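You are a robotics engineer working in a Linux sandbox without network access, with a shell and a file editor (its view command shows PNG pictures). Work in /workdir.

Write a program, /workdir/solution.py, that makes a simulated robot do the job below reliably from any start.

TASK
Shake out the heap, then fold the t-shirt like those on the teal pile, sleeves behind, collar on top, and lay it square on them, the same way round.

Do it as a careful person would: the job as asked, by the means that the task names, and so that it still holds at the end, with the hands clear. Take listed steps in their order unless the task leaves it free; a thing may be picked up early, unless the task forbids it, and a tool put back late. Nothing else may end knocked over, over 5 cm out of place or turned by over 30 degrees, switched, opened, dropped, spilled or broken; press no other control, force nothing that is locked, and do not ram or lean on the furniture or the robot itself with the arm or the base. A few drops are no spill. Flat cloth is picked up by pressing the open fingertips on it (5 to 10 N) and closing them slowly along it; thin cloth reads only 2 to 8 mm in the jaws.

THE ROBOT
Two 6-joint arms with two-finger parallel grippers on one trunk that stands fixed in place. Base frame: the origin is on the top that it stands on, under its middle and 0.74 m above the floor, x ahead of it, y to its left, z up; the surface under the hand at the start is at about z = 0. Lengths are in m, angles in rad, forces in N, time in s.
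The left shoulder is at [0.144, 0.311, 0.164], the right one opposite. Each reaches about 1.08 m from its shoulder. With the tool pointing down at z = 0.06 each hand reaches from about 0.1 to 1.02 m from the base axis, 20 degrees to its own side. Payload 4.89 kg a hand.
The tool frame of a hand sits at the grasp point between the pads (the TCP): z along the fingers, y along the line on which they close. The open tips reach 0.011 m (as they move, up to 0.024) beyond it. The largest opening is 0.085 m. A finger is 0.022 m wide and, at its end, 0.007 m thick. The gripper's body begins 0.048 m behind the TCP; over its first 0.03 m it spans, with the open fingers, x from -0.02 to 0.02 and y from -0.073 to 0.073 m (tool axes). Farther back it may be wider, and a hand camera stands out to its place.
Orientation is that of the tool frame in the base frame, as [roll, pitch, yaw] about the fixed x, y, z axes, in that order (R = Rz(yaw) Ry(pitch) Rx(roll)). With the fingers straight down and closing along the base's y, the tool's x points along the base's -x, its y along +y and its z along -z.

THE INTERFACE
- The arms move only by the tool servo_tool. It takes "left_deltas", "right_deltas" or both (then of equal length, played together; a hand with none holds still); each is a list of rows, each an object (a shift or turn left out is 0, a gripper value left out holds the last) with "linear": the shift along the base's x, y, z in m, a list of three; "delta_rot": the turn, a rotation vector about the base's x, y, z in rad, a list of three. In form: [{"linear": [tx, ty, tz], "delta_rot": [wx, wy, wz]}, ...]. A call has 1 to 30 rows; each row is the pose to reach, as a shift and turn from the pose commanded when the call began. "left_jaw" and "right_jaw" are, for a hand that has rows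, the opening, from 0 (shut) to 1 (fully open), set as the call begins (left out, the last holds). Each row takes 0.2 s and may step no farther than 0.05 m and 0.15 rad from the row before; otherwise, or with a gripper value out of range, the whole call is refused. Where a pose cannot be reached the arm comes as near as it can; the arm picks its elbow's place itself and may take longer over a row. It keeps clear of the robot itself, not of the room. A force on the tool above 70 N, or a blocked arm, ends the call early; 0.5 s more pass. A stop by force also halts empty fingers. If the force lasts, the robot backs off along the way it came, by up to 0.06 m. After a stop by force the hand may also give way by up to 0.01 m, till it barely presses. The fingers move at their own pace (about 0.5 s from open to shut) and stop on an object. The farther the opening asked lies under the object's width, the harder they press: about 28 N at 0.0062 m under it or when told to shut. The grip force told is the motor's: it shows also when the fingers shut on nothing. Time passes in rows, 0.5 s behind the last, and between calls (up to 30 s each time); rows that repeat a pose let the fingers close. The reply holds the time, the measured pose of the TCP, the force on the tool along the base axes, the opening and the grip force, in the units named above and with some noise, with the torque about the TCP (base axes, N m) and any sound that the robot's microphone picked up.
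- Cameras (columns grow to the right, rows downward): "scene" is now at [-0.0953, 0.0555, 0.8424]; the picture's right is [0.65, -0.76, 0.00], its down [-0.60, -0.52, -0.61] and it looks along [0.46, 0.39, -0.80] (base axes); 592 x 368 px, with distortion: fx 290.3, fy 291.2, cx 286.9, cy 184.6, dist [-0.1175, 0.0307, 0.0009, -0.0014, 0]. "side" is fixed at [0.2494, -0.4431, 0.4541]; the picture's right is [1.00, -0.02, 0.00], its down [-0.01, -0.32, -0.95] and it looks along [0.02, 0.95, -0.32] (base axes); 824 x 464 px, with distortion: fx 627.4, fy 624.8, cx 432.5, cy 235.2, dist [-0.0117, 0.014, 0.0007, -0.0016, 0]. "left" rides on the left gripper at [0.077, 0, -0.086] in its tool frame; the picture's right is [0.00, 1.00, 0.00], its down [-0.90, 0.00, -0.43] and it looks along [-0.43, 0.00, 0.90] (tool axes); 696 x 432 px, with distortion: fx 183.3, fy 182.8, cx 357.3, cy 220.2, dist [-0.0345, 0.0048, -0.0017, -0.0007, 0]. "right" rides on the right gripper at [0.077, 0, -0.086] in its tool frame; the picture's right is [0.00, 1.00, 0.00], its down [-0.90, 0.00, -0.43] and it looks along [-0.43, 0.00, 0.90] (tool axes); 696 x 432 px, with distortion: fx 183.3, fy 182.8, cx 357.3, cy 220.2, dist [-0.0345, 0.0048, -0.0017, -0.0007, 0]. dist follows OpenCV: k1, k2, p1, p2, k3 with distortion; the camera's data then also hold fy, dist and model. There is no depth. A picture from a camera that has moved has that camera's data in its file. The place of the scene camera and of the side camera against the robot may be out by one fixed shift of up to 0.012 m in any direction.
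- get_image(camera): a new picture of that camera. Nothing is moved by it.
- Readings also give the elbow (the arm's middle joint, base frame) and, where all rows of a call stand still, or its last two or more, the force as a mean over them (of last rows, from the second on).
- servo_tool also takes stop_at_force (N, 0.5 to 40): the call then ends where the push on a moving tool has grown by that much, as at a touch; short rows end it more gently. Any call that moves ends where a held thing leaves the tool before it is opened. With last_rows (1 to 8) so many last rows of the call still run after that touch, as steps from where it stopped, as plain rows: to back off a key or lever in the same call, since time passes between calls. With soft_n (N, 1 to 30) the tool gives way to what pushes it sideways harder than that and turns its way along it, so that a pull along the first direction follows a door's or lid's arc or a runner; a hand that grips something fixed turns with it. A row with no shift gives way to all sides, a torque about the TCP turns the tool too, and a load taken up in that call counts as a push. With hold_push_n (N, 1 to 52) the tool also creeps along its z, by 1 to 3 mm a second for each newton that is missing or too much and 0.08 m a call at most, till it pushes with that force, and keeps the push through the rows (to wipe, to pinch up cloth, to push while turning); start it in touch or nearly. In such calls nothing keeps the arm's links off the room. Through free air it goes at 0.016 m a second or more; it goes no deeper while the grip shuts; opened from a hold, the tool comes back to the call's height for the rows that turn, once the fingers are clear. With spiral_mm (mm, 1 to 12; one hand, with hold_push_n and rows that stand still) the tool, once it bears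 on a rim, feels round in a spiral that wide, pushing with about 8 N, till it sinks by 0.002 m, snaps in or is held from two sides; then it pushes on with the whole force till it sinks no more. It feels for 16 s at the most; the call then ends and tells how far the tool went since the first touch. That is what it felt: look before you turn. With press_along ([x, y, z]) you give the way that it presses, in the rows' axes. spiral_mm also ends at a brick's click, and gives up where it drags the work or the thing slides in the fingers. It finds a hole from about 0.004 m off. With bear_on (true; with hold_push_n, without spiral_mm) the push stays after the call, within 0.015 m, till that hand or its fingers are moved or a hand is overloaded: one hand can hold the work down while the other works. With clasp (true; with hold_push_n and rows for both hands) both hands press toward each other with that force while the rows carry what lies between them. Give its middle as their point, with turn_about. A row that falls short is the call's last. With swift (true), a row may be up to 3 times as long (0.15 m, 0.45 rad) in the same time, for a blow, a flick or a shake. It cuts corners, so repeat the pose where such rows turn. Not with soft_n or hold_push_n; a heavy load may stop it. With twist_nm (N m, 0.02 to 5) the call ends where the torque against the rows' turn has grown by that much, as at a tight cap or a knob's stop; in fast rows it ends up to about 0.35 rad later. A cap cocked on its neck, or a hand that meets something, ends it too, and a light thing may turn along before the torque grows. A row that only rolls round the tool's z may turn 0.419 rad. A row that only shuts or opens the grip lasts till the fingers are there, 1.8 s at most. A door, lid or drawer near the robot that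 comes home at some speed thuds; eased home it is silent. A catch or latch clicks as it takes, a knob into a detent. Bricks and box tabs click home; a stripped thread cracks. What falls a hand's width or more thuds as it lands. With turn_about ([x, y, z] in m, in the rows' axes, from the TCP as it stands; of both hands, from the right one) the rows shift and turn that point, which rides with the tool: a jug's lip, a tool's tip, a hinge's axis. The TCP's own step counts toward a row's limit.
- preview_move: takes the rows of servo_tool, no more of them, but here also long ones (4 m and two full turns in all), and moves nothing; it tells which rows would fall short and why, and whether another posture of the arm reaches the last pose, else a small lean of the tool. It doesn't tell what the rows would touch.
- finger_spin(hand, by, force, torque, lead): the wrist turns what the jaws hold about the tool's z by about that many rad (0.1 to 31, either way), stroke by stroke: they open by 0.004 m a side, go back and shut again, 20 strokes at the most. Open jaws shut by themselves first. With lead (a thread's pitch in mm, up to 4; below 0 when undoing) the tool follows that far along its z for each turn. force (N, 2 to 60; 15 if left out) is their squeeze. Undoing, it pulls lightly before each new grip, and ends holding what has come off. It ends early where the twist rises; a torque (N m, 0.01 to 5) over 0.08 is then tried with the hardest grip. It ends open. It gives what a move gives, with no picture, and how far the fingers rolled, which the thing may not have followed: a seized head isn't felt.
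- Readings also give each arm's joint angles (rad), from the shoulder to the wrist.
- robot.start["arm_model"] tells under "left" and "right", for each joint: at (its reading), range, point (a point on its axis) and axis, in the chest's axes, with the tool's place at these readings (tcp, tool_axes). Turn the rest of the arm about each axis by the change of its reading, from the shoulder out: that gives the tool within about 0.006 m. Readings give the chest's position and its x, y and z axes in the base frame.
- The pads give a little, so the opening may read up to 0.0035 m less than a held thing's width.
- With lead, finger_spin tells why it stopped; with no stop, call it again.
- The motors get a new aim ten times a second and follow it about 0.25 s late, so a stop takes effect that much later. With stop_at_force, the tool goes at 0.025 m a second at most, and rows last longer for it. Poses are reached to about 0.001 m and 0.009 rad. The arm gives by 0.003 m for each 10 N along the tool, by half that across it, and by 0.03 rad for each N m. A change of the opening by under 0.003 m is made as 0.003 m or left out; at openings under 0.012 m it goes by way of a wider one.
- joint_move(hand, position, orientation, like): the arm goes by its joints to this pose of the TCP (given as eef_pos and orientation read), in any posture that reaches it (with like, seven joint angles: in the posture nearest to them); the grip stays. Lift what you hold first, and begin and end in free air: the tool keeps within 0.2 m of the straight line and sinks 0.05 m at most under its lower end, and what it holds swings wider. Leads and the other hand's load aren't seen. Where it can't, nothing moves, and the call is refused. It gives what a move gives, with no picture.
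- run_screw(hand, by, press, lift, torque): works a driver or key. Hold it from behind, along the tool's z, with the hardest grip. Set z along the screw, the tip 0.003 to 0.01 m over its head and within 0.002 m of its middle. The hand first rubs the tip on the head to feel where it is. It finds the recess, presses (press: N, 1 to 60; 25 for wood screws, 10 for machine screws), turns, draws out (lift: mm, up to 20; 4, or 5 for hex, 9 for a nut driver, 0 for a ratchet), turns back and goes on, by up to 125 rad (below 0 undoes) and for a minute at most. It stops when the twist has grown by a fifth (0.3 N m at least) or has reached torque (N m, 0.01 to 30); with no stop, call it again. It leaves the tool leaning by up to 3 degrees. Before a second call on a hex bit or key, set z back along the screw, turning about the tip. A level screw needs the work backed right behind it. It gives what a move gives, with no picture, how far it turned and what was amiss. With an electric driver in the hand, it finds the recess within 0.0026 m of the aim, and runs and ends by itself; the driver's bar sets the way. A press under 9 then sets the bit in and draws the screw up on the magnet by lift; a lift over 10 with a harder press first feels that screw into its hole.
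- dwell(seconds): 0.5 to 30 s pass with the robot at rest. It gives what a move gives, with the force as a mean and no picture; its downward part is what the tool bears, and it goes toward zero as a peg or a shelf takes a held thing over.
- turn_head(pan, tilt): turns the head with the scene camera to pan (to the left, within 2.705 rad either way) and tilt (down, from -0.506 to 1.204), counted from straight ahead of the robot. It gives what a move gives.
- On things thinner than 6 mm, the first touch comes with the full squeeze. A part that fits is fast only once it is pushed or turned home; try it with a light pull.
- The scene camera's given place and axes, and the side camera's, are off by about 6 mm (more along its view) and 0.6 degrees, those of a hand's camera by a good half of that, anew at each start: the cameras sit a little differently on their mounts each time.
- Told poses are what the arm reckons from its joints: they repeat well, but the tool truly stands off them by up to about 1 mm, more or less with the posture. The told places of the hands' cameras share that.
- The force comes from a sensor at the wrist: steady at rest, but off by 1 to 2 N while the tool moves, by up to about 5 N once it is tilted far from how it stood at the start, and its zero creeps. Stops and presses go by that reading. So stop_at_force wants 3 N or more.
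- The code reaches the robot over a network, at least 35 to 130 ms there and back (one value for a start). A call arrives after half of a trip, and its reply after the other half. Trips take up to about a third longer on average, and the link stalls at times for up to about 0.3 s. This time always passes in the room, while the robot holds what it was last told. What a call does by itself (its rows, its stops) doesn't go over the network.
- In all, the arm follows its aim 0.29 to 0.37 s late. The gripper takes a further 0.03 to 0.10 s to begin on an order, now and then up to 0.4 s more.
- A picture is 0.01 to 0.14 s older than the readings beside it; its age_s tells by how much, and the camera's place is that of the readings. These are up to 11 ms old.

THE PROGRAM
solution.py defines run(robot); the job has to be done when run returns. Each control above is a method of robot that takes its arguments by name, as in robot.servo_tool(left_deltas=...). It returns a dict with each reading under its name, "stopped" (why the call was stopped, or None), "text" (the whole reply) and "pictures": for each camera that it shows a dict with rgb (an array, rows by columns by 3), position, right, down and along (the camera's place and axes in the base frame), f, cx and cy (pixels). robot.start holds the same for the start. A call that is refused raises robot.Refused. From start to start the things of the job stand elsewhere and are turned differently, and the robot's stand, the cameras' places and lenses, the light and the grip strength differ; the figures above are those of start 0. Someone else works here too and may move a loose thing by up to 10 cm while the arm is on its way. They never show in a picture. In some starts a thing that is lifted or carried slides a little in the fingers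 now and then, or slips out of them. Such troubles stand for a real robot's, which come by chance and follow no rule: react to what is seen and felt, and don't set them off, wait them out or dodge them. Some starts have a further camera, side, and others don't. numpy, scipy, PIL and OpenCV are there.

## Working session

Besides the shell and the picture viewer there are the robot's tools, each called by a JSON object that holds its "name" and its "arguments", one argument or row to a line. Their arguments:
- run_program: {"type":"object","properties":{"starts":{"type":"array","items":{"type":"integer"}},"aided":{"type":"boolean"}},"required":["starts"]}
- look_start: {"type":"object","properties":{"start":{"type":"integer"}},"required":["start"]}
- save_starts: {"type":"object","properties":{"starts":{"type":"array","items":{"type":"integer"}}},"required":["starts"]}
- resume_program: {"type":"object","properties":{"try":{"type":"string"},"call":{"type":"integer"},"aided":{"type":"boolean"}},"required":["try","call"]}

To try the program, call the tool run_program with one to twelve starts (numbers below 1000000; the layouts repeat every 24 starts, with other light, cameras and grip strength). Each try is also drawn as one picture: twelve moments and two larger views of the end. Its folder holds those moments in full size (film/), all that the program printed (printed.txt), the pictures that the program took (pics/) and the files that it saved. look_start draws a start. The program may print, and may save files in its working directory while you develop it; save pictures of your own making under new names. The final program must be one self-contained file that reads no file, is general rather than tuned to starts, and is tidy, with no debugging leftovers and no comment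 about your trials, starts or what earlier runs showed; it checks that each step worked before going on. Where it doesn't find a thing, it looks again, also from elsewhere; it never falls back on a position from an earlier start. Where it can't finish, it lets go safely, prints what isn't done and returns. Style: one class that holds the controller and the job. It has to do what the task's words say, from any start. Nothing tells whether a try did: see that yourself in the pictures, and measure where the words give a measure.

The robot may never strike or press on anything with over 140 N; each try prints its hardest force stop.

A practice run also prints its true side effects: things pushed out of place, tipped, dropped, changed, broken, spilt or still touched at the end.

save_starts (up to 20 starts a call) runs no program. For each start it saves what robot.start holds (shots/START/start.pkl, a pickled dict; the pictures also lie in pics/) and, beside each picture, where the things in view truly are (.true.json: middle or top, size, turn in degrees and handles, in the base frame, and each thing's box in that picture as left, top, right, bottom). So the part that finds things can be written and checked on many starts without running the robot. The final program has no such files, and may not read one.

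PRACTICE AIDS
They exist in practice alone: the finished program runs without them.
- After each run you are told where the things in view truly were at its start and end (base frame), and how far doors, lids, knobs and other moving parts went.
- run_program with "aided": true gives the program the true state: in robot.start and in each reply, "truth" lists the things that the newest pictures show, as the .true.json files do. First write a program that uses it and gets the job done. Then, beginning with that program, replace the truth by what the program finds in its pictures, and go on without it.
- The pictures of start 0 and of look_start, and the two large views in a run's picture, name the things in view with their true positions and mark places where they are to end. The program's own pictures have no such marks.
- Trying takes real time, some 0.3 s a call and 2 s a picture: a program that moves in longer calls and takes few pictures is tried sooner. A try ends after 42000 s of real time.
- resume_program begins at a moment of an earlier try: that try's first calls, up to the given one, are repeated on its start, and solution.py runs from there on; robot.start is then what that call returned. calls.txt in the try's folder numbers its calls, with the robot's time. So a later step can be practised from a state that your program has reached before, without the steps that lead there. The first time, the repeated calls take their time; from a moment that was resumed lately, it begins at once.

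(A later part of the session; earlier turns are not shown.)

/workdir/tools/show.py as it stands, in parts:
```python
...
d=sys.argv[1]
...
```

```bash
cd /workdir; cat tools/exp1.py; grep -v -e centre -e ^pic runs/016_start20/log.txt | cut -c1-260 | head -80; ls -la --time-style=full-iso runs/016_start20 runs/016_start140 | head -60
```

```text
import os
def project(p,P):
    d=np.asarray(P,float)-p['position']
    z=d@p['along']; zz=np.maximum(z,1e-3)
    x=d@p['right']/zz; y=d@p['down']/zz
    k1,k2,p1,p2,k3=p['dist']; r2=x*x+y*y
    g=1+k1*r2+k2*r2*r2
    u=p['f']*(x*g+2*p1*x*y+p2*(r2+2*x*x))+p['cx']; v=p['fy']*(y*g+p1*(r2+2*y*y)+2*p2*x*y)+p['cy']
    return u,v
def cloth_pts(p,at):
    X,Y=np.meshgrid(np.arange(0.1,0.7,0.002),np.arange(-0.2,0.46,0.002),indexing='ij')
    u,v=project(p,np.stack([X,Y,X*0+0.004],-1))
    im=cv2.remap(p['rgb'],u.astype('f4'),v.astype('f4'),cv2.INTER_LINEAR).astype('f4')
    im=cv2.GaussianBlur(im,(0,0),1)
    m=((im[...,1]-im[...,0])>0.2*(im[...,1]+im[...,0])+4)&(im[...,2]<1.15*im[...,1])
    m&=~((X<0.255)&(Y<-0.09))
    m=cv2.morphologyEx(m.astype('u1'),cv2.MORPH_OPEN,np.ones((3,3)))
    n,l,st,_=cv2.connectedComponentsWithStats(m); k=1+st[1:,4].argmax()
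    return np.stack([X[l==k],Y[l==k]],-1)
def tcp(tip,R): return (np.array(tip,float)-0.024*R[:,2],R)
def grab(b,pts,jaw=0.7):
    b.go(**{h:([p[0],p[1],0.12],R) for h,(p,R) in pts.items()},jaws={h:jaw for h in pts})
    b.go(**{h:([p[0],p[1],0.031],R) for h,(p,R) in pts.items()})
    b.pinch(list(pts))
def release(b,hs=HANDS,side=(0,0,0)):
    b.path({h:[(None,None),(None,None),(b.pos(h)-0.04*b.rot(h)[:,2],None),(b.pos(h)+[0,0,0.12]+np.array(side),None)] for h in hs},jaws={h:0.3 for h in hs})
def look(b,name,x=0.35,y=0.14,z=0.33):
    b.go(left=([x,y,z],down()),right=([0.45,-0.3,0.3],down()),jaws={'left':1})
    p=b.pic('left',name); t=[t for t in b.r.get_image(camera='left')['truth'] if 'neck' in t][0]
    return cloth_pts(p,None),t
def carry(b,l,w,RL,RR,y=0.14,**k):
    a={'left':[],'right':[]}
    for q in l:
        R=ry(q[2] if len(q)>2 else 0.)
        a['left'].append(tcp([q[0],y+w,q[1]],R@RL)); a['right'].append(tcp([q[0],y-w,q[1]],R@RR))
    b.path(a,**k)
def fold(b,pts,o,n,short):
    # o: point on fold line, n: outward normal
    R0=down(np.arctan2(n[1],n[0])-np.sign(n[1])*np.pi/2); ax=np.cross([0,0,1],[-n[0],-n[1],0])
    grab(b,{h:(p,R0) for h,p in pts.items()})
    paths={}
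    for h,p in pts.items():
        r=(p-o)@n; l=[]
        for a in np.linspace(0,np.pi,9)[1:]:
            R=Rot.from_rotvec(ax*0.6*a/np.pi).as_matrix()@R0
            rr=r-short[h]*a/np.pi
            l.append(tcp(np.r_[p-r*n+rr*np.cos(a)*n,0.003+0.75*r*np.sin(a)+0.012*a/np.pi],R))
        paths[h]=l
    b.path(paths); release(b)
def to_flat(b,faceup=True):
    b.call('turn_head',pan=0.0,tilt=0.95)
    c=np.array(b.shirt()['own_corners']); p=c[2]; q=c[3]
    b.go(left=([0.42,0.45,0.35],down()),right=([p[0],p[1],0.15],down()),jaws={'right':0.45})
    b.go(right=([p[0],p[1],0.031],down())); b.pinch(['right'])
    b.go(right=([p[0],p[1]-0.15,0.15],down()),left=([q[0],q[1],0.2],down()),jaws={'left':0.45})
    q=np.array(b.shirt()['own_corners'][3])
    b.go(left=([q[0],q[1],0.032],down())); b.pinch(['left'])
    b.go(left=([0.38,0.31,0.4],down()),right=([0.38,-0.11,0.4],down()))
    if faceup: carry(b,[(0.28,0.36),(0.28,0.29),(0.4,0.17),(0.6,0.04)],0.232,down(),down(),y=0.13)
    else: carry(b,[(0.58,0.36),(0.58,0.29),(0.46,0.17),(0.29,0.04)],0.232,down(),down(),y=0.13)
    release(b)
    P,t=look(b,'a_lay1'); c=np.array(t['own_corners'])[:2,:2]; c=c[np.argsort(-c[:,1])]
    e=(c[0]-c[1])/np.linalg.norm(c[0]-c[1]); f=np.array([e[1],-e[0]])*(1 if faceup else -1); R=down(np.arctan2(e[1],e[0])-np.pi/2)
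    grab(b,{'left':(c[0]-0.017*e+0.012*f,R),'right':(c[1]+0.017*e+0.012*f,R)})
    w=np.linalg.norm(c[0]-c[1])/2-0.016
    carry(b,[(0.42,0.25),(0.42,0.48)],w,down(),down())
    b.pic('side','b_hang')
    carry(b,[(0.19,0.49),(0.19,0.43),(0.33,0.27),(0.50,0.10),(0.62,0.012)],w,down(),down())
    release(b)
def sides(b):
    for sg in (1,-1):
        P,t=look(b,'c_side%d'%(1-sg))
        if sg==1:
            c=np.array(t['own_corners'])[:2,:2]; c=c[np.argsort(-c[:,1])]; m=c.mean(0); nk=np.array(t['neck'][:2])
            u=(m-nk)/np.linalg.norm(m-nk); e=np.array([-u[1],u[0]])
        n=sg*e; s=(P-m)@n; a=(P-m)@u
        k=np.argmax(s-0.3*a); sl=P[k]+0.012*u-0.022*n
        k=np.argmax(s+a); hm=P[k]-0.016*u-0.02*n
        if sg==1: b.go(left=([0.33,0.3,0.25],down()),right=([0.55,0.0,0.25],down())); pts={'left':sl,'right':hm}; sh={'left':0.01,'right':0.003}
        else: b.go(left=([0.55,0.14,0.25],down()),right=([0.31,-0.1,0.25],down())); pts={'left':hm,'right':sl}; sh={'right':0.01,'left':0.003}
        fold(b,pts,m+0.092*n,n,sh)
    P,t=look(b,'d_strip')
    return P,m,u,e
def endpts(P,m,u,e,sgn,inset,depth):
    s=(P-m)@e; a=(P-m)@u*sgn; out=[]
    near=a>a.max()-0.07
    for sg in (1,-1):
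        y=(s[near]*sg).max()-inset; k=np.abs(s*sg-y)<0.004
        out.append(m+sg*y*e+sgn*(a[k].max()-depth)*u)
    return out
def run(robot):
    b=B(robot); v=(int(os.getcwd().split('start')[-1])-20)//24%6; print('variant',v)
    to_flat(b,v!=5)
    P,m,u,e=sides(b); th=np.arctan2(u[1],u[0])
    RL=down(-np.pi/2); RR=down(np.pi/2)
    if v in (0,1,2,5):
        if v==1: RL=down(-np.pi/2-0.45); RR=down(np.pi/2+0.45)
        if v==2: RL=RR=down()
        pl,pr=endpts(P,m,u,e,-1,0.02 if v==2 else 0.016,0.013 if v==2 else 0.021); w=np.linalg.norm(pl-pr)/2
        grab(b,{'left':(pl,rz(th)@RL),'right':(pr,rz(th)@RR)},0.6 if v==2 else 0.7)
        carry(b,[(0.27,0.12),(0.36,0.28),(0.46,0.40),(0.46,0.44)],w,RL,RR,hold=2)
        b.pic('side','e_hang'); b.pic('scene','e_hang2')
        T=1.0 if v in(1,2) else 0.6
        carry(b,[(0.45,0.39),(0.42,0.35),(0.23,0.19),(0.29,0.18,T*.3),(0.35,0.15,T*.6),(0.41,0.095,T*.9),(0.445,0.025,T)],w,RL,RR)
        b.pic('side','f_down'); release(b)
    else:
        pl,pr=endpts(P,m,u,e,1,0.02,0.02); w=np.linalg.norm(pl-pr)/2; x0=(pl[0]+pr[0])/2; y=(pl[1]+pr[1])/2
        grab(b,{'left':(pl,rz(th)@RL),'right':(pr,rz(th)@RR)})
        r=0.18; carry(b,[(x0-r+r*np.cos(a),0.005+0.02*a/np.pi+0.8*r*np.sin(a),-0.6*a/np.pi) for a in np.linspace(0,np.pi,9)[1:]],w,RL,RR,y=y)
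        release(b); P,t=look(b,'e_packet',0.3,0.14,0.25)
        sgn=1 if v==3 else -1
        pl,pr=endpts(P,m,u,e,sgn,0.02,0.022); w=np.linalg.norm(pl-pr)/2; x0=(pl[0]+pr[0])/2
        grab(b,{'left':(pl,rz(th)@RL),'right':(pr,rz(th)@RR)})
        if v==3: carry(b,[(x0-0.06,0.13),(0.3,0.26),(0.5,0.26),(0.5,0.2),(0.38,0.11,-0.3),(0.28,0.02,-0.6)],w,RL,RR)
        else: carry(b,[(x0+0.06,0.13),(0.36,0.26),(0.24,0.26),(0.24,0.2),(0.35,0.11,0.3),(0.45,0.02,0.6)],w,RL,RR)
        b.pic('side','f_down'); release(b)
    look(b,'g_end',0.33,0.14,0.2); b.pic('side','h_end')
variant 0
turn_head t 1.5 real 1.0 stop  L [0.4274, 0.5753, 0.3249] [-0.4, -0.1, 0.1] 0.0851 R [0.3884, 0.0033, 0.348] [0.1, -0.2, 0.1] 0.0851 []
servo_tool t 3.7 real 1.6 stop  L [0.4199, 0.4497, 0.3497] [-0.2, 0.6, 0.2] 0.0851 R [0.3926, 0.2007, 0.1499] [0.2, -0.4, 0.4] 0.0384 []
servo_tool t 5.1 real 13.6 stop  L [0.4199, 0.4498, 0.3497] [-0.2, 0.4, 0.2] 0.0851 R [0.3937, 0.2009, 0.031] [0.0, 0.2, 0.2] 0.0384 []
servo_tool t 6.8 real 41.0 stop  L [0.4199, 0.4498, 0.3497] [-0.4, 0.7, 0.4] 0.0851 R [0.3938, 0.2012, 0.0282] [0.4, -1.2, 7.7] 0.0025 []
servo_tool t 8.6 real 46.1 stop  L [0.2809, 0.372, 0.2005] [-0.2, 0.4, -0.2] 0.0384 R [0.3929, 0.0508, 0.1471] [-0.3, 0.3, -0.5] 0.0025 []
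servo_tool t 10.2 real 27.7 stop  L [0.2977, 0.3693, 0.0346] [0.1, 0.5, 0.0] 0.0384 R [0.3928, 0.051, 0.1472] [0.0, 0.4, -0.2] 0.0025 []
servo_tool t 15.9 real 130.6 stop  L [0.2976, 0.3694, 0.0335] [-0.3, 0.5, 0.0] 0.0015 R [0.3928, 0.051, 0.1471] [-0.2, 0.3, -0.4] 0.0025 []
servo_tool t 18.7 real 46.9 stop  L [0.38, 0.3096, 0.3997] [-0.2, 0.4, -0.8] 0.0015 R [0.3799, -0.1104, 0.4002] [-0.4, 0.6, -0.5] 0.0025 []
servo_tool t 22.4 real 62.0 stop  L [0.5994, 0.3618, 0.0637] [-0.7, 0.2, 0.2] 0.0015 R [0.5998, -0.1013, 0.0639] [0.2, 0.7, 0.0] 0.0025 []
servo_tool t 24.3 real 17.1 stop  L [0.6001, 0.3619, 0.1841] [0.0, 0.1, -0.4] 0.026 R [0.5999, -0.1016, 0.1843] [0.0, 0.3, -0.3] 0.0253 []
servo_tool t 26.9 real 1.8 stop  L [0.3492, 0.1408, 0.3301] [-0.2, 0.8, -0.8] 0.0851 R [0.4496, -0.3002, 0.2995] [0.4, 0.2, -0.4] 0.0253 []
servo_tool t 29.4 real 1.7 stop  L [0.3274, 0.2494, 0.1201] [0.0, 0.5, 0.1] 0.06 R [0.3475, -0.0246, 0.1204] [0.0, 0.2, -0.3] 0.0593 []
servo_tool t 30.5 real 3.3 stop  L [0.3274, 0.25, 0.0312] [0.2, 0.6, 0.3] 0.06 R [0.3485, -0.0237, 0.0308] [0.3, 0.0, 0.1] 0.0593 []
servo_tool t 32.8 real 42.6 stop  L [0.328, 0.2496, 0.026] [-0.9, 0.2, 5.1] 0.0 R [0.3488, -0.0237, 0.0287] [0.2, -0.5, 7.1] 0.0032 []
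servo_tool t 36.0 real 45.0 stop  L [0.4194, 0.279, 0.5018] [-0.1, 0.5, -0.7] 0.0 R [0.4191, 0.0012, 0.5021] [0.2, 0.5, -0.7] 0.0032 []
servo_tool t 41.4 real 78.0 stop  L [0.6197, 0.2777, 0.0355] [-0.3, 0.3, -0.1] 0.0 R [0.6203, 0.0017, 0.0364] [-0.3, 0.1, 0.5] 0.0032 []
servo_tool t 43.3 real 34.5 stop  L [0.6201, 0.2776, 0.1556] [-0.3, 0.3, -0.3] 0.026 R [0.6202, 0.0017, 0.1556] [0.3, 0.4, -0.4] 0.0253 []
servo_tool t 45.9 real 6.5 stop  L [0.3495, 0.1403, 0.3307] [-0.1, 0.2, 0.3] 0.0851 R [0.4496, -0.3001, 0.3] [0.3, 0.4, -0.3] 0.0253 []
servo_tool t 48.6 real 1.8 stop  L [0.3302, 0.3, 0.2494] [0.1, 0.0, 0.6] 0.0851 R [0.5506, 0.0007, 0.2501] [0.2, 0.1, -0.1] 0.0253 []
servo_tool t 50.6 real 1.7 stop  L [0.2875, 0.1013, 0.1199] [0.1, 1.6, 0.5] 0.0593 R [0.6318, 0.0004, 0.1196] [0.0, 0.2, 0.1] 0.06 []
servo_tool t 51.8 real 8.7 stop  L [0.2876, 0.1013, 0.0315] [0.0, 0.5, 0.9] 0.0593 R [0.6319, 0.0009, 0.0318] [0.2, 0.2, 0.3] 0.06 []
servo_tool t 53.9 real 45.2 stop  L [0.2882, 0.1012, 0.0306] [-0.4, -0.9, 5.9] 0.0068 R [0.6325, 0.0007, 0.0257] [-0.6, -0.5, 6.0] 0.004 []
servo_tool t 56.2 real 75.0 stop  L [0.2863, 0.0991, 0.0329] [-1.1, -1.7, 2.0] 0.0065 R [0.609, -0.0578, 0.0322] [0.4, 1.5, -0.2] 0.0036 []
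servo_tool t 58.2 real 24.0 stop  L [0.2855, 0.0994, 0.1525] [-1.0, -0.9, 1.2] 0.0253 R [0.6089, -0.0578, 0.1519] [0.3, 1.2, -0.1] 0.0256 []
servo_tool t 60.5 real 1.4 stop  L [0.3505, 0.1395, 0.3304] [-0.7, 0.6, 0.1] 0.0851 R [0.4504, -0.2998, 0.2992] [0.7, 0.2, -0.4] 0.0256 []
servo_tool t 62.7 real 1.3 stop  L [0.5504, 0.1408, 0.2497] [0.1, 0.2, -0.2] 0.0851 R [0.31, -0.1002, 0.2503] [0.3, -0.1, 0.0] 0.0256 []
servo_tool t 64.5 real 1.3 stop  L [0.6372, -0.0129, 0.1195] [-0.3, 1.1, 0.0] 0.0593 R [0.3907, -0.1256, 0.1196] [-0.2, -0.1, 0.3] 0.0597 []
servo_tool t 65.7 real 3.7 stop  L [0.6383, -0.011, 0.0319] [-0.1, -0.1, 0.3] 0.0593 R [0.3911, -0.1259, 0.0316] [0.1, 0.2, 0.3] 0.0597 []
servo_tool t 67.8 real 33.4 stop  L [0.6386, -0.0113, 0.0264] [-1.2, 0.6, 6.8] 0.0021 R [0.3915, -0.1257, 0.0276] [-0.7, -0.5, 7.7] 0.0021 []
servo_tool t 68.9 real 28.2 stop stopped in row 3 (left hand): the force on the tool passed i L [0.6416, -0.0177, 0.0257] [-1.1, 1.1, 7.1] 0.0021 R [0.3924, -0.1243, 0.0278] [-0.2, 0.4, 2.8] 0.0021 []
servo_tool t 71.7 real 48.0 stop  L [0.6414, -0.018, 0.1432] [-0.4, 0.3, -0.2] 0.026 R [0.3923, -0.1246, 0.147] [0.1, 0.2, -0.1] 0.026 []
servo_tool t 74.2 real 2.3 stop  L [0.3502, 0.141, 0.3305] [-0.2, 0.8, 0.2] 0.0851 R [0.4504, -0.3002, 0.3002] [0.4, 0.4, -0.1] 0.026 []
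servo_tool t 78.1 real 2.7 stop  L [0.2683, 0.1373, 0.122] [-2.5, 40.6, 7.0] 0.06 R [0.2126, 0.0617, 0.1186] [3.4, -39.0, -7.1] 0.06 []
servo_tool t 78.8 real 1.0 stop stopped in row 1 (left hand): the arm was blocked (hand on t L [0.2682, 0.1365, 0.1217] [0.7, 1.0, -0.5] 0.06 R [0.2122, 0.063, 0.1183] [0.8, 0.6, -0.3] 0.06 []
servo_tool t 80.1 real 1.3 stop  L [0.2678, 0.1373, 0.1218] [0.3, 0.7, 0.0] 0.0 R [0.2125, 0.0618, 0.1185] [0.3, 0.1, 0.4] 0.0 []
servo_tool t 81.9 real 1.9 stop  L [0.2876, 0.1851, 0.1694] [7.7, 30.8, -3.2] 0.0 R [0.2793, 0.093, 0.1652] [-7.8, -29.3, 2.5] 0.0 []
servo_tool t 83.0 real 1.0 stop  L [0.2929, 0.1854, 0.177] [8.3, 29.9, -2.2] 0.0 R [0.2843, 0.093, 0.1733] [-8.8, -28.4, 1.3] 0.0 []
servo_tool t 85.2 real 1.7 stop  L [0.293, 0.1855, 0.2973] [8.3, 31.8, -1.2] 0.026 R [0.2848, 0.0935, 0.2932] [-8.1, -30.3, 0.4] 0.026 []
servo_tool t 88.5 real 2.2 stop  L [0.327, 0.1348, 0.2007] [-0.6, 0.7, 0.0] 0.0847 R [0.4521, -0.2941, 0.2987] [0.5, 0.2, -0.1] 0.026 []
runs/016_start140:
total 10856
drwxr-xr-x  4 agent agent    4096 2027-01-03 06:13:19.284370483 +0000 .
drwxr-xr-x 45 agent agent    4096 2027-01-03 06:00:49.400343075 +0000 ..
-rw-r--r--  1 agent agent  903368 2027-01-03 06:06:05.249204269 +0000 a_lay1.pkl
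-rw-r--r--  1 agent agent 1148068 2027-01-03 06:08:52.516546969 +0000 b_hang.pkl
-rw-r--r--  1 agent agent  903368 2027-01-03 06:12:30.239589582 +0000 c_side0.pkl
-rw-r--r--  1 agent agent  903368 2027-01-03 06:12:43.161866882 +0000 c_side2.pkl
-rw-r--r--  1 agent agent    1141 1970-01-01 00:00:00.000000000 +0000 calls.txt
-rw-r--r--  1 agent agent  903368 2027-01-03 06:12:55.289090529 +0000 d_strip.pkl
-rw-r--r--  1 agent agent 1148068 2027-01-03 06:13:02.863548807 +0000 e_hang.pkl
-rw-r--r--  1 agent agent  654628 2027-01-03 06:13:03.442188973 +0000 e_hang2.pkl
-rw-r--r--  1 agent agent 1148068 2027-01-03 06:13:05.436388784 +0000 f_down.pkl
drwxr-xr-x  2 agent agent    4096 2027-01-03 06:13:19.264370482 +0000 film
-rw-r--r--  1 agent agent 1283593 1970-01-01 00:00:00.000000000 +0000 film.png
-rw-r--r--  1 agent agent  903368 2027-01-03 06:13:09.365643600 +0000 g_end.pkl
-rw-r--r--  1 agent agent 1148360 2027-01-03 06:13:10.963840234 +0000 h_end.pkl
-rw-r--r--  1 agent agent    9051 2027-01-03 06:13:10.963840234 +0000 log.txt
drwxr-xr-x  2 agent agent    4096 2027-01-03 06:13:10.933280376 +0000 pics
-rw-r--r--  1 agent agent       0 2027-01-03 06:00:49.193079237 +0000 printed.txt
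-rw-r--r--  1 agent agent   10318 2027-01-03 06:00:48.763104913 +0000 solution.py

runs/016_start20:
total 10820
drwxr-xr-x  4 agent agent    4096 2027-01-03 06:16:01.868376425 +0000 .
drwxr-xr-x 45 agent agent    4096 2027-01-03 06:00:49.400343075 +0000 ..
-rw-r--r--  1 agent agent  903368 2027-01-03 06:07:23.309760166 +0000 a_lay1.pkl
-rw-r--r--  1 agent agent 1148068 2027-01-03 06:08:58.388491399 +0000 b_hang.pkl
-rw-r--r--  1 agent agent  903368 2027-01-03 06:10:58.302766092 +0000 c_side0.pkl
-rw-r--r--  1 agent agent  903368 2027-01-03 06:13:37.471526604 +0000 c_side2.pkl
-rw-r--r--  1 agent agent    1142 1970-01-01 00:00:00.000000000 +0000 calls.txt
-rw-r--r--  1 agent agent  903368 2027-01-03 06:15:36.865123838 +0000 d_strip.pkl
-rw-r--r--  1 agent agent 1148360 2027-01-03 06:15:45.181907752 +0000 e_hang.pkl
-rw-r--r--  1 agent agent  654920 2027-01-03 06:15:45.701814291 +0000 e_hang2.pkl
-rw-r--r--  1 agent agent 1148360 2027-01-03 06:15:47.475107886 +0000 f_down.pkl
drwxr-xr-x  2 agent agent    4096 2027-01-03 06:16:01.844376424 +0000 film
-rw-r--r--  1 agent agent 1248639 1970-01-01 00:00:00.000000000 +0000 film.png
-rw-r--r--  1 agent agent  903368 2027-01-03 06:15:52.156073967 +0000 g_end.pkl
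-rw-r--r--  1 agent agent 1148360 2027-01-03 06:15:53.487107137 +0000 h_end.pkl
-rw-r--r--  1 agent agent    8900 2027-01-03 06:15:53.487107137 +0000 log.txt
drwxr-xr-x  2 agent agent    4096 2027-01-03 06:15:53.457208809 +0000 pics
-rw-r--r--  1 agent agent       0 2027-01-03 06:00:48.930263373 +0000 printed.txt
-rw-r--r--  1 agent agent   10318 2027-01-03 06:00:48.522669527 +0000 solution.py
```

```bash
cd /workdir; cat tools/show.py; python3 tools/show.py 016_start20 4 400 t:a_ r:b_ t:c_ t:d_ t:g_ && cp view/a.png view/b.png; python3 tools/show.py 016_start140 4 400 t:a_ r:b_ t:c_ t:d_ t:g_
```

```text
import sys,glob,os; sys.path.insert(0,'/workdir/tools')
from ov import *
# show.py dir cols width spec...   spec = r:name | c:name | t:name
d=sys.argv[1]
if d=='last': d=sorted(glob.glob('/workdir/runs/*'))[-1]
elif not os.path.isdir(d): d=glob.glob('/workdir/runs/'+d+'*')[0]
ims=[];lab=[]
X=eval(os.environ.get('X','(0.05,0.75)')); Y=eval(os.environ.get('Y','(-0.35,0.5)'))
for s in sys.argv[4:]:
    k,n=s.split(':')
    for f in sorted(glob.glob(d+'/'+n+'*.pkl')):
        ims.append({'r':raw,'z':tips,'c':crop,'t':lambda f:top(f,x=X,y=Y,res=(Y[1]-Y[0])/int(sys.argv[3]))}[k](f)); lab.append(os.path.basename(f)[:-4])
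cv2.imwrite('/workdir/view/a.png',montage(ims,int(sys.argv[2]),int(sys.argv[3]),lab))
```

View /workdir/view/b.png

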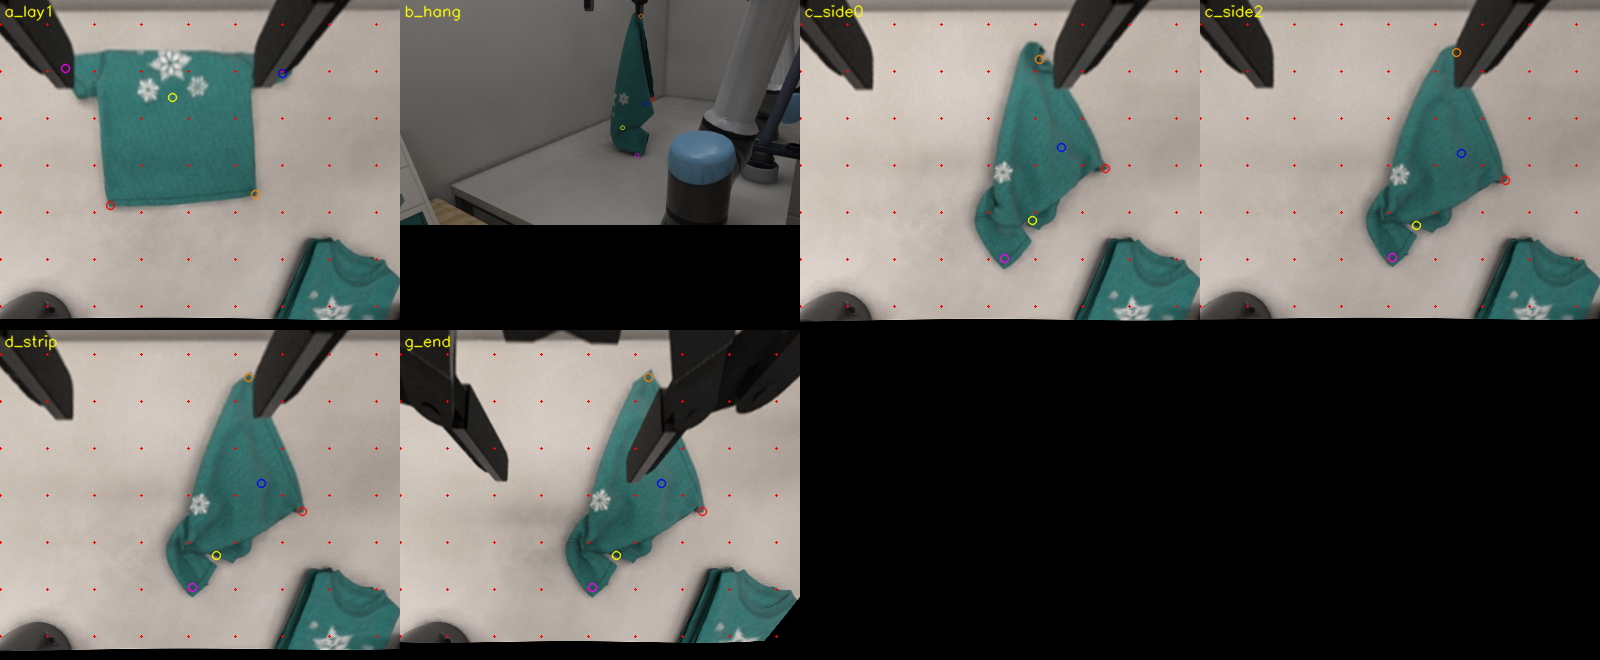

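View /workdir/view/a.png

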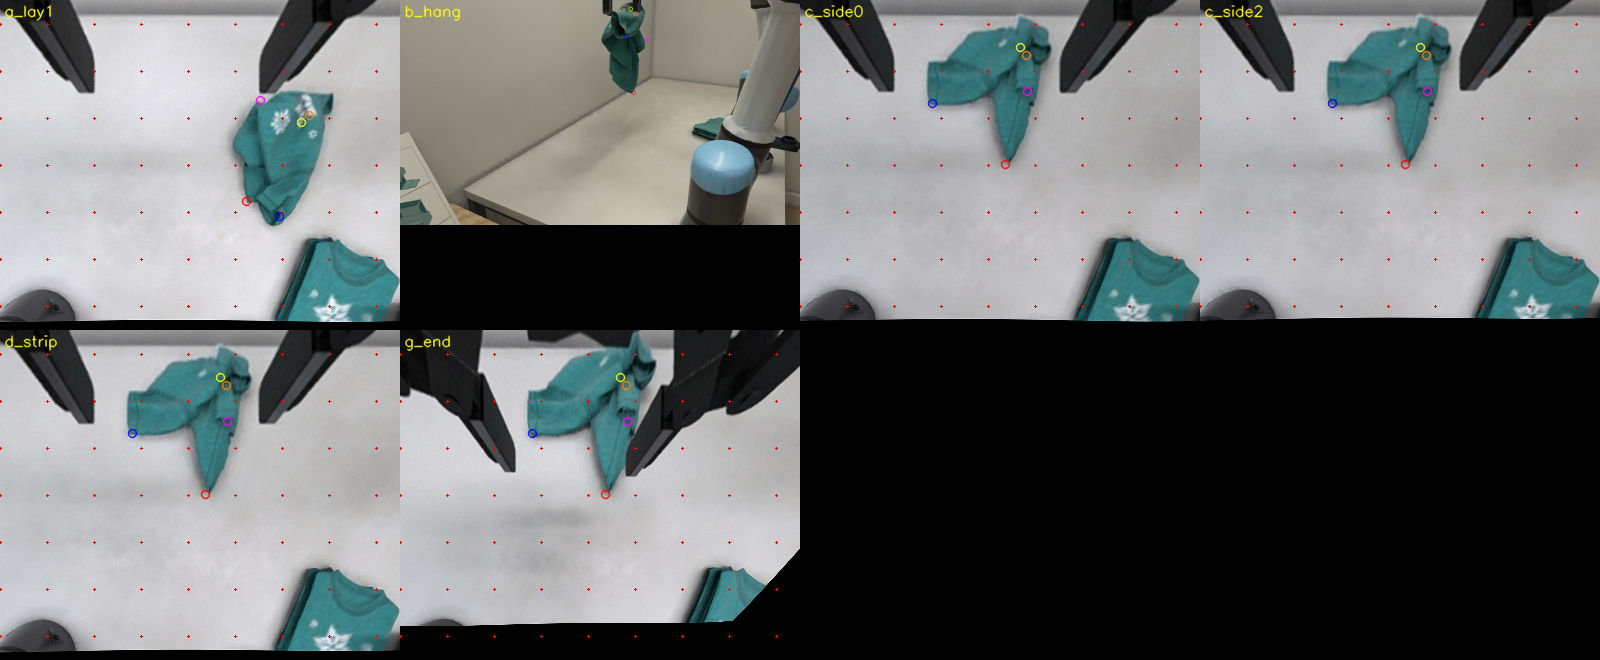

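```bash
cd /workdir; for s in 44 68 92 116 140; do echo == $s; grep -v -e centre -e ^pic runs/016_start$s/log.txt | cut -c1-200 | sed -n '4,17p'; done; for s in 44 68 92 116; do python3 tools/show.py 016_start$s 5 320 t:a_ r:b_ t:c_ t:d_; cp view/a.png view/s$s.png; done; python3 -c "
import cv2,numpy as np
cv2.imwrite('view/a.png',np.vstack([cv2.imread('view/s%d.png'%s) for s in (44,68,92,116)]))"
```

```text
== 44
servo_tool t 4.8 real 12.3 stop  L [0.4206, 0.4508, 0.3502] [0.0, 0.2, -0.4] 0.0852 R [0.3938, 0.2013, 0.0312] [0.5, 0.2, 0.3] 0.0384 []
servo_tool t 10.6 real 158.4 stop  L [0.4206, 0.4507, 0.3503] [0.4, 0.3, -0.4] 0.0852 R [0.394, 0.2022, 0.0273] [-0.8, 0.9, 6.4] 0.0032 []
servo_tool t 12.3 real 47.5 stop  L [0.28, 0.371, 0.1996] [0.3, 0.0, 0.1] 0.0384 R [0.3925, 0.0496, 0.1469] [0.1, 0.0, -0.3] 0.0032 []
servo_tool t 14.0 real 31.7 stop  L [0.3107, 0.3648, 0.0328] [0.0, -0.2, -0.1] 0.0384 R [0.3923, 0.0501, 0.1464] [0.2, 0.1, -0.2] 0.0032 []
servo_tool t 16.1 real 44.4 stop  L [0.3112, 0.3649, 0.0278] [-1.0, -0.2, 6.6] 0.0024 R [0.3924, 0.0501, 0.1464] [0.4, 0.3, -0.1] 0.0032 []
servo_tool t 18.6 real 52.2 stop  L [0.3795, 0.3103, 0.3973] [0.0, -0.3, -0.6] 0.0024 R [0.3798, -0.1105, 0.4003] [0.2, 0.2, -0.5] 0.0032 []
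servo_tool t 22.4 real 68.2 stop  L [0.5995, 0.3617, 0.0642] [-0.3, -0.9, -0.3] 0.0024 R [0.5996, -0.1014, 0.0646] [-0.4, 0.7, -0.2] 0.0032 []
servo_tool t 24.3 real 15.9 stop  L [0.6006, 0.3616, 0.1844] [0.3, -0.5, -0.3] 0.0252 R [0.6002, -0.1017, 0.1841] [0.3, 0.0, -0.4] 0.0252 []
servo_tool t 26.9 real 2.3 stop  L [0.3497, 0.1409, 0.3302] [0.2, -0.1, -0.5] 0.0852 R [0.4492, -0.3, 0.2999] [0.2, 0.1, -0.1] 0.0252 []
servo_tool t 29.4 real 1.7 stop  L [0.3394, 0.2545, 0.1205] [0.4, 0.0, 0.0] 0.0592 R [0.355, -0.0185, 0.12] [0.1, -0.5, 0.2] 0.0592 []
servo_tool t 30.6 real 3.3 stop  L [0.3386, 0.2542, 0.0309] [0.2, 0.2, 0.1] 0.0592 R [0.3557, -0.0179, 0.0319] [0.5, -0.3, 0.5] 0.0592 []
servo_tool t 33.3 real 36.5 stop  L [0.3388, 0.2541, 0.0272] [1.0, -0.3, 5.6] 0.002 R [0.356, -0.0181, 0.027] [-0.4, -0.9, 5.3] 0.0024 []
servo_tool t 36.5 real 39.1 stop  L [0.4196, 0.2785, 0.5021] [0.0, -0.3, -0.6] 0.002 R [0.419, 0.0012, 0.5029] [0.5, 0.0, -0.3] 0.0024 []
servo_tool t 41.9 real 74.1 stop  L [0.6194, 0.2773, 0.0363] [-0.3, 0.0, 0.1] 0.002 R [0.6204, 0.003, 0.0355] [-0.2, -0.3, 0.5] 0.0024 []
== 68
servo_tool t 4.5 real 13.5 stop  L [0.4201, 0.4503, 0.35] [0.2, 0.7, 0.1] 0.0853 R [0.3937, 0.2016, 0.0311] [-0.2, 0.1, 0.3] 0.0381 []
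servo_tool t 6.4 real 44.8 stop  L [0.42, 0.4503, 0.3501] [0.1, 0.7, 0.2] 0.0853 R [0.3938, 0.2019, 0.0271] [-1.4, -0.8, 7.1] 0.0015 []
servo_tool t 8.1 real 39.4 stop  L [0.2808, 0.3713, 0.1995] [0.0, 0.2, 0.2] 0.0384 R [0.3923, 0.05, 0.148] [0.1, 0.1, 0.4] 0.0015 []
servo_tool t 9.6 real 25.9 stop  L [0.3063, 0.3675, 0.0323] [-0.2, 0.2, 0.4] 0.0384 R [0.3923, 0.0504, 0.148] [-0.1, 0.2, 0.0] 0.0015 []
servo_tool t 10.7 real 23.5 stop  L [0.3063, 0.3674, 0.0312] [-0.3, 0.2, 0.4] 0.0 R [0.3924, 0.0504, 0.1479] [0.0, 0.2, 0.3] 0.0015 []
servo_tool t 13.2 real 61.8 stop  L [0.3799, 0.3095, 0.3992] [-0.5, 0.2, -0.5] 0.0 R [0.3801, -0.1107, 0.3998] [-0.4, 0.3, -0.4] 0.0015 []
servo_tool t 17.0 real 65.5 stop  L [0.6001, 0.3624, 0.0641] [-0.8, 0.3, 0.2] 0.0 R [0.6003, -0.1013, 0.0635] [-0.3, 0.0, 0.3] 0.0015 []
servo_tool t 18.9 real 21.8 stop  L [0.5994, 0.3622, 0.1846] [-0.4, 0.2, -0.4] 0.026 R [0.6004, -0.1011, 0.1838] [-0.3, 0.2, 0.5] 0.0257 []
servo_tool t 21.4 real 2.3 stop  L [0.35, 0.1403, 0.3297] [0.0, 0.1, 0.0] 0.0853 R [0.4495, -0.3004, 0.2999] [0.1, 0.0, 0.9] 0.0257 []
servo_tool t 23.6 real 1.6 stop  L [0.3483, 0.0126, 0.12] [-9.5, 28.6, 2.7] 0.0601 R [0.3903, -0.1083, 0.1185] [9.5, -29.2, -2.1] 0.0592 []
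servo_tool t 24.8 real 16.1 stop  L [0.3467, 0.0143, 0.0478] [-13.6, 47.4, 1.3] 0.0595 R [0.3892, -0.1058, 0.0446] [13.9, -47.9, 0.4] 0.0592 []
servo_tool t 27.5 real 98.4 stop  L [0.3484, 0.0108, 0.0416] [-11.6, 35.6, 8.3] 0.0 R [0.3892, -0.1045, 0.0375] [12.4, -35.5, 7.0] 0.0084 []
servo_tool t 28.6 real 30.6 stop  L [0.3573, 0.0361, 0.0687] [-12.2, 26.0, -6.1] 0.0 R [0.3923, -0.0834, 0.061] [11.4, -26.3, 5.6] 0.0084 []
servo_tool t 35.2 real 149.9 stop  L [0.6231, 0.2007, 0.0395] [-8.5, 33.9, -1.5] 0.0 R [0.62, 0.0774, 0.0351] [6.6, -33.6, 3.4] 0.0084 []
== 92
servo_tool t 5.0 real 12.7 stop  L [0.4198, 0.4501, 0.35] [-0.5, 0.5, -0.1] 0.0853 R [0.3937, 0.2005, 0.0311] [-0.7, -0.1, -0.2] 0.0381 []
servo_tool t 6.8 real 42.5 stop  L [0.4197, 0.4501, 0.3501] [-0.9, 0.5, 0.1] 0.0853 R [0.3939, 0.2014, 0.0274] [-1.4, -1.0, 7.7] 0.002 []
servo_tool t 8.6 real 43.1 stop  L [0.281, 0.3717, 0.1993] [-0.3, -0.7, 0.2] 0.0384 R [0.3923, 0.0501, 0.1476] [-0.3, 0.4, -0.8] 0.002 []
servo_tool t 10.3 real 29.5 stop  L [0.2904, 0.3701, 0.0445] [-0.6, -0.4, 0.5] 0.0384 R [0.3924, 0.0504, 0.1476] [-0.3, 0.6, -0.6] 0.002 []
servo_tool t 11.5 real 32.4 stop  L [0.2903, 0.37, 0.0444] [-0.5, -0.3, 0.4] 0.0 R [0.3924, 0.0504, 0.1476] [-0.1, 0.6, -0.6] 0.002 []
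servo_tool t 14.1 real 58.0 stop  L [0.3794, 0.31, 0.3995] [-0.8, 0.1, -0.6] 0.0 R [0.3799, -0.1105, 0.3996] [0.0, 0.2, -0.8] 0.002 []
servo_tool t 17.9 real 70.2 stop  L [0.6002, 0.3626, 0.0639] [-0.2, -0.3, 0.3] 0.0 R [0.6004, -0.1017, 0.0638] [-0.4, 0.2, -0.4] 0.002 []
servo_tool t 19.9 real 25.0 stop  L [0.6006, 0.3625, 0.184] [-0.1, -0.3, -0.3] 0.0258 R [0.6001, -0.1015, 0.1847] [-0.4, 0.5, -0.3] 0.0252 []
servo_tool t 22.7 real 2.3 stop  L [0.3495, 0.1399, 0.3297] [-0.1, 0.2, 0.3] 0.0853 R [0.4498, -0.2997, 0.2989] [0.1, 0.6, -0.4] 0.0252 []
servo_tool t 25.2 real 1.6 stop  L [0.344, 0.0268, 0.1202] [-0.5, -0.5, 0.6] 0.0598 R [0.3293, -0.1274, 0.1202] [-0.1, -0.6, -0.1] 0.0598 []
servo_tool t 26.4 real 13.4 stop  L [0.3452, 0.0267, 0.0316] [-0.2, -0.4, 0.8] 0.0598 R [0.3303, -0.1268, 0.0322] [0.0, 0.3, 2.5] 0.0605 []
servo_tool t 29.4 real 84.5 stop  L [0.3452, 0.0264, 0.0247] [-0.7, 0.0, 5.3] 0.0 R [0.331, -0.1271, 0.0354] [0.6, 0.3, 7.8] 0.0092 []
servo_tool t 33.0 real 77.7 stop  L [0.4198, 0.2193, 0.5016] [-0.3, -0.3, 0.0] 0.0 R [0.4183, 0.0609, 0.5006] [0.0, -0.3, -1.2] 0.0088 []
servo_tool t 38.5 real 124.5 stop  L [0.6196, 0.218, 0.0364] [-0.8, 0.0, 0.2] 0.0 R [0.6219, 0.0625, 0.0418] [-3.4, 0.1, 12.0] 0.0088 []
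== 116
servo_tool t 5.2 real 13.1 stop  L [0.4198, 0.4499, 0.3493] [0.3, -0.1, 0.0] 0.0852 R [0.393, 0.2013, 0.0303] [0.2, 0.1, 0.5] 0.0384 []
servo_tool t 10.8 real 149.3 stop  L [0.4197, 0.4499, 0.3494] [0.2, -0.3, -0.2] 0.0852 R [0.3934, 0.2021, 0.0274] [0.4, 0.9, 7.1] 0.0032 []
servo_tool t 12.5 real 51.3 stop  L [0.2809, 0.3723, 0.2005] [0.0, -0.3, 0.2] 0.0379 R [0.392, 0.0495, 0.1463] [0.0, -0.1, 0.5] 0.0032 []
servo_tool t 14.2 real 18.0 stop  L [0.3052, 0.3664, 0.0321] [0.0, -0.3, 0.7] 0.0379 R [0.3922, 0.0503, 0.1463] [0.1, 0.5, 0.6] 0.0032 []
servo_tool t 15.4 real 26.1 stop  L [0.3054, 0.3664, 0.0291] [0.2, -0.3, 0.5] 0.0 R [0.3923, 0.0503, 0.1463] [0.4, 0.0, 0.9] 0.0032 []
servo_tool t 17.9 real 41.7 stop  L [0.3793, 0.31, 0.3996] [0.0, 0.1, -0.1] 0.0 R [0.3797, -0.1113, 0.3999] [0.6, -0.2, -0.2] 0.0032 []
servo_tool t 21.6 real 68.9 stop  L [0.5999, 0.3624, 0.0638] [0.2, -0.2, 0.5] 0.0 R [0.6004, -0.1009, 0.0642] [0.1, 0.2, 0.1] 0.0032 []
servo_tool t 23.7 real 21.0 stop  L [0.6003, 0.3624, 0.1839] [-0.2, -0.1, 0.0] 0.026 R [0.6001, -0.101, 0.1848] [-0.1, 0.0, 0.2] 0.0252 []
servo_tool t 26.3 real 2.1 stop  L [0.3502, 0.1405, 0.3306] [0.9, -0.1, 0.3] 0.0852 R [0.4503, -0.3003, 0.2989] [0.4, -0.1, 0.5] 0.0252 []
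servo_tool t 28.4 real 1.6 stop  L [0.3553, 0.0074, 0.1195] [0.3, 0.1, 0.3] 0.0592 R [0.3375, -0.1434, 0.1203] [0.4, -0.2, 0.5] 0.0592 []
servo_tool t 29.6 real 11.7 stop  L [0.3549, 0.008, 0.031] [0.1, -0.2, 0.0] 0.0592 R [0.3389, -0.1436, 0.0327] [-0.2, -0.3, 4.0] 0.0595 []
servo_tool t 31.6 real 48.7 stop  L [0.3547, 0.0076, 0.0255] [-1.4, 0.4, 8.5] 0.0 R [0.3386, -0.1428, 0.031] [-0.1, 0.0, 7.2] 0.0067 []
servo_tool t 35.2 real 71.6 stop  L [0.4199, 0.2168, 0.501] [-0.4, -0.1, 0.2] 0.0 R [0.4191, 0.0619, 0.5012] [0.0, -0.7, -0.3] 0.0065 []
servo_tool t 40.6 real 123.1 stop  L [0.6197, 0.2177, 0.037] [-0.1, -0.4, 0.4] 0.0 R [0.6216, 0.0635, 0.0418] [-3.8, -0.8, 14.8] 0.0065 []
== 140
servo_tool t 4.6 real 11.6 stop  L [0.4198, 0.4503, 0.3502] [0.4, 0.4, -0.7] 0.0852 R [0.3933, 0.2006, 0.0308] [0.0, 0.1, -0.1] 0.038 []
servo_tool t 6.2 real 39.6 stop  L [0.4198, 0.4503, 0.3503] [0.8, 0.4, -0.8] 0.0852 R [0.3934, 0.2009, 0.0275] [-0.5, -0.5, 5.9] 0.002 []
servo_tool t 7.8 real 39.0 stop  L [0.2806, 0.3714, 0.1994] [0.0, -0.1, 0.4] 0.0384 R [0.393, 0.0506, 0.1469] [0.0, 0.0, -0.9] 0.002 []
servo_tool t 9.3 real 28.6 stop  L [0.2966, 0.3692, 0.0364] [0.9, 0.5, 0.1] 0.0384 R [0.3929, 0.0507, 0.1467] [0.1, -0.1, -1.0] 0.002 []
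servo_tool t 10.4 real 26.1 stop  L [0.2967, 0.3693, 0.0351] [0.0, -0.1, 0.5] 0.0 R [0.3928, 0.0508, 0.1467] [-0.4, 0.1, -0.8] 0.002 []
servo_tool t 12.8 real 65.4 stop  L [0.3793, 0.3098, 0.4009] [0.6, 0.1, -0.7] 0.0 R [0.3799, -0.1107, 0.4006] [0.4, 0.3, -0.8] 0.002 []
servo_tool t 16.7 real 69.7 stop  L [0.2906, 0.3626, 0.0629] [0.2, 0.4, 0.0] 0.0 R [0.2895, -0.1015, 0.0638] [0.2, -0.4, -0.3] 0.002 []
servo_tool t 18.6 real 26.2 stop  L [0.2909, 0.3623, 0.1836] [0.4, 0.0, -0.4] 0.026 R [0.2898, -0.1015, 0.1836] [0.2, 0.0, -0.2] 0.0252 []
servo_tool t 20.7 real 1.7 stop  L [0.3503, 0.1393, 0.3299] [0.3, 0.0, -0.7] 0.0852 R [0.4505, -0.3002, 0.2997] [-0.2, 0.3, 0.1] 0.0252 []
servo_tool t 23.2 real 1.8 stop  L [0.3279, -0.0419, 0.1199] [0.3, 0.1, 0.1] 0.06 R [0.4841, -0.1573, 0.1202] [-0.3, 0.0, 0.1] 0.06 []
servo_tool t 24.2 real 13.2 stop  L [0.3294, -0.0425, 0.0317] [0.0, -0.6, -0.4] 0.06 R [0.4841, -0.158, 0.0323] [0.2, 0.2, 2.5] 0.0604 []
servo_tool t 26.3 real 60.6 stop  L [0.3296, -0.0434, 0.0281] [0.8, 0.2, 7.1] 0.0016 R [0.4844, -0.1573, 0.0304] [-1.5, 0.0, 7.9] 0.0068 []
servo_tool t 29.9 real 88.8 stop  L [0.4187, 0.238, 0.5015] [0.1, -1.3, 0.2] 0.0016 R [0.419, 0.0423, 0.5009] [0.1, 1.2, -0.6] 0.0064 []
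servo_tool t 35.2 real 124.4 stop  L [0.6203, 0.2379, 0.0358] [0.5, -0.6, -0.2] 0.0016 R [0.6207, 0.0428, 0.0421] [-3.1, 1.4, 11.9] 0.0064 []
```

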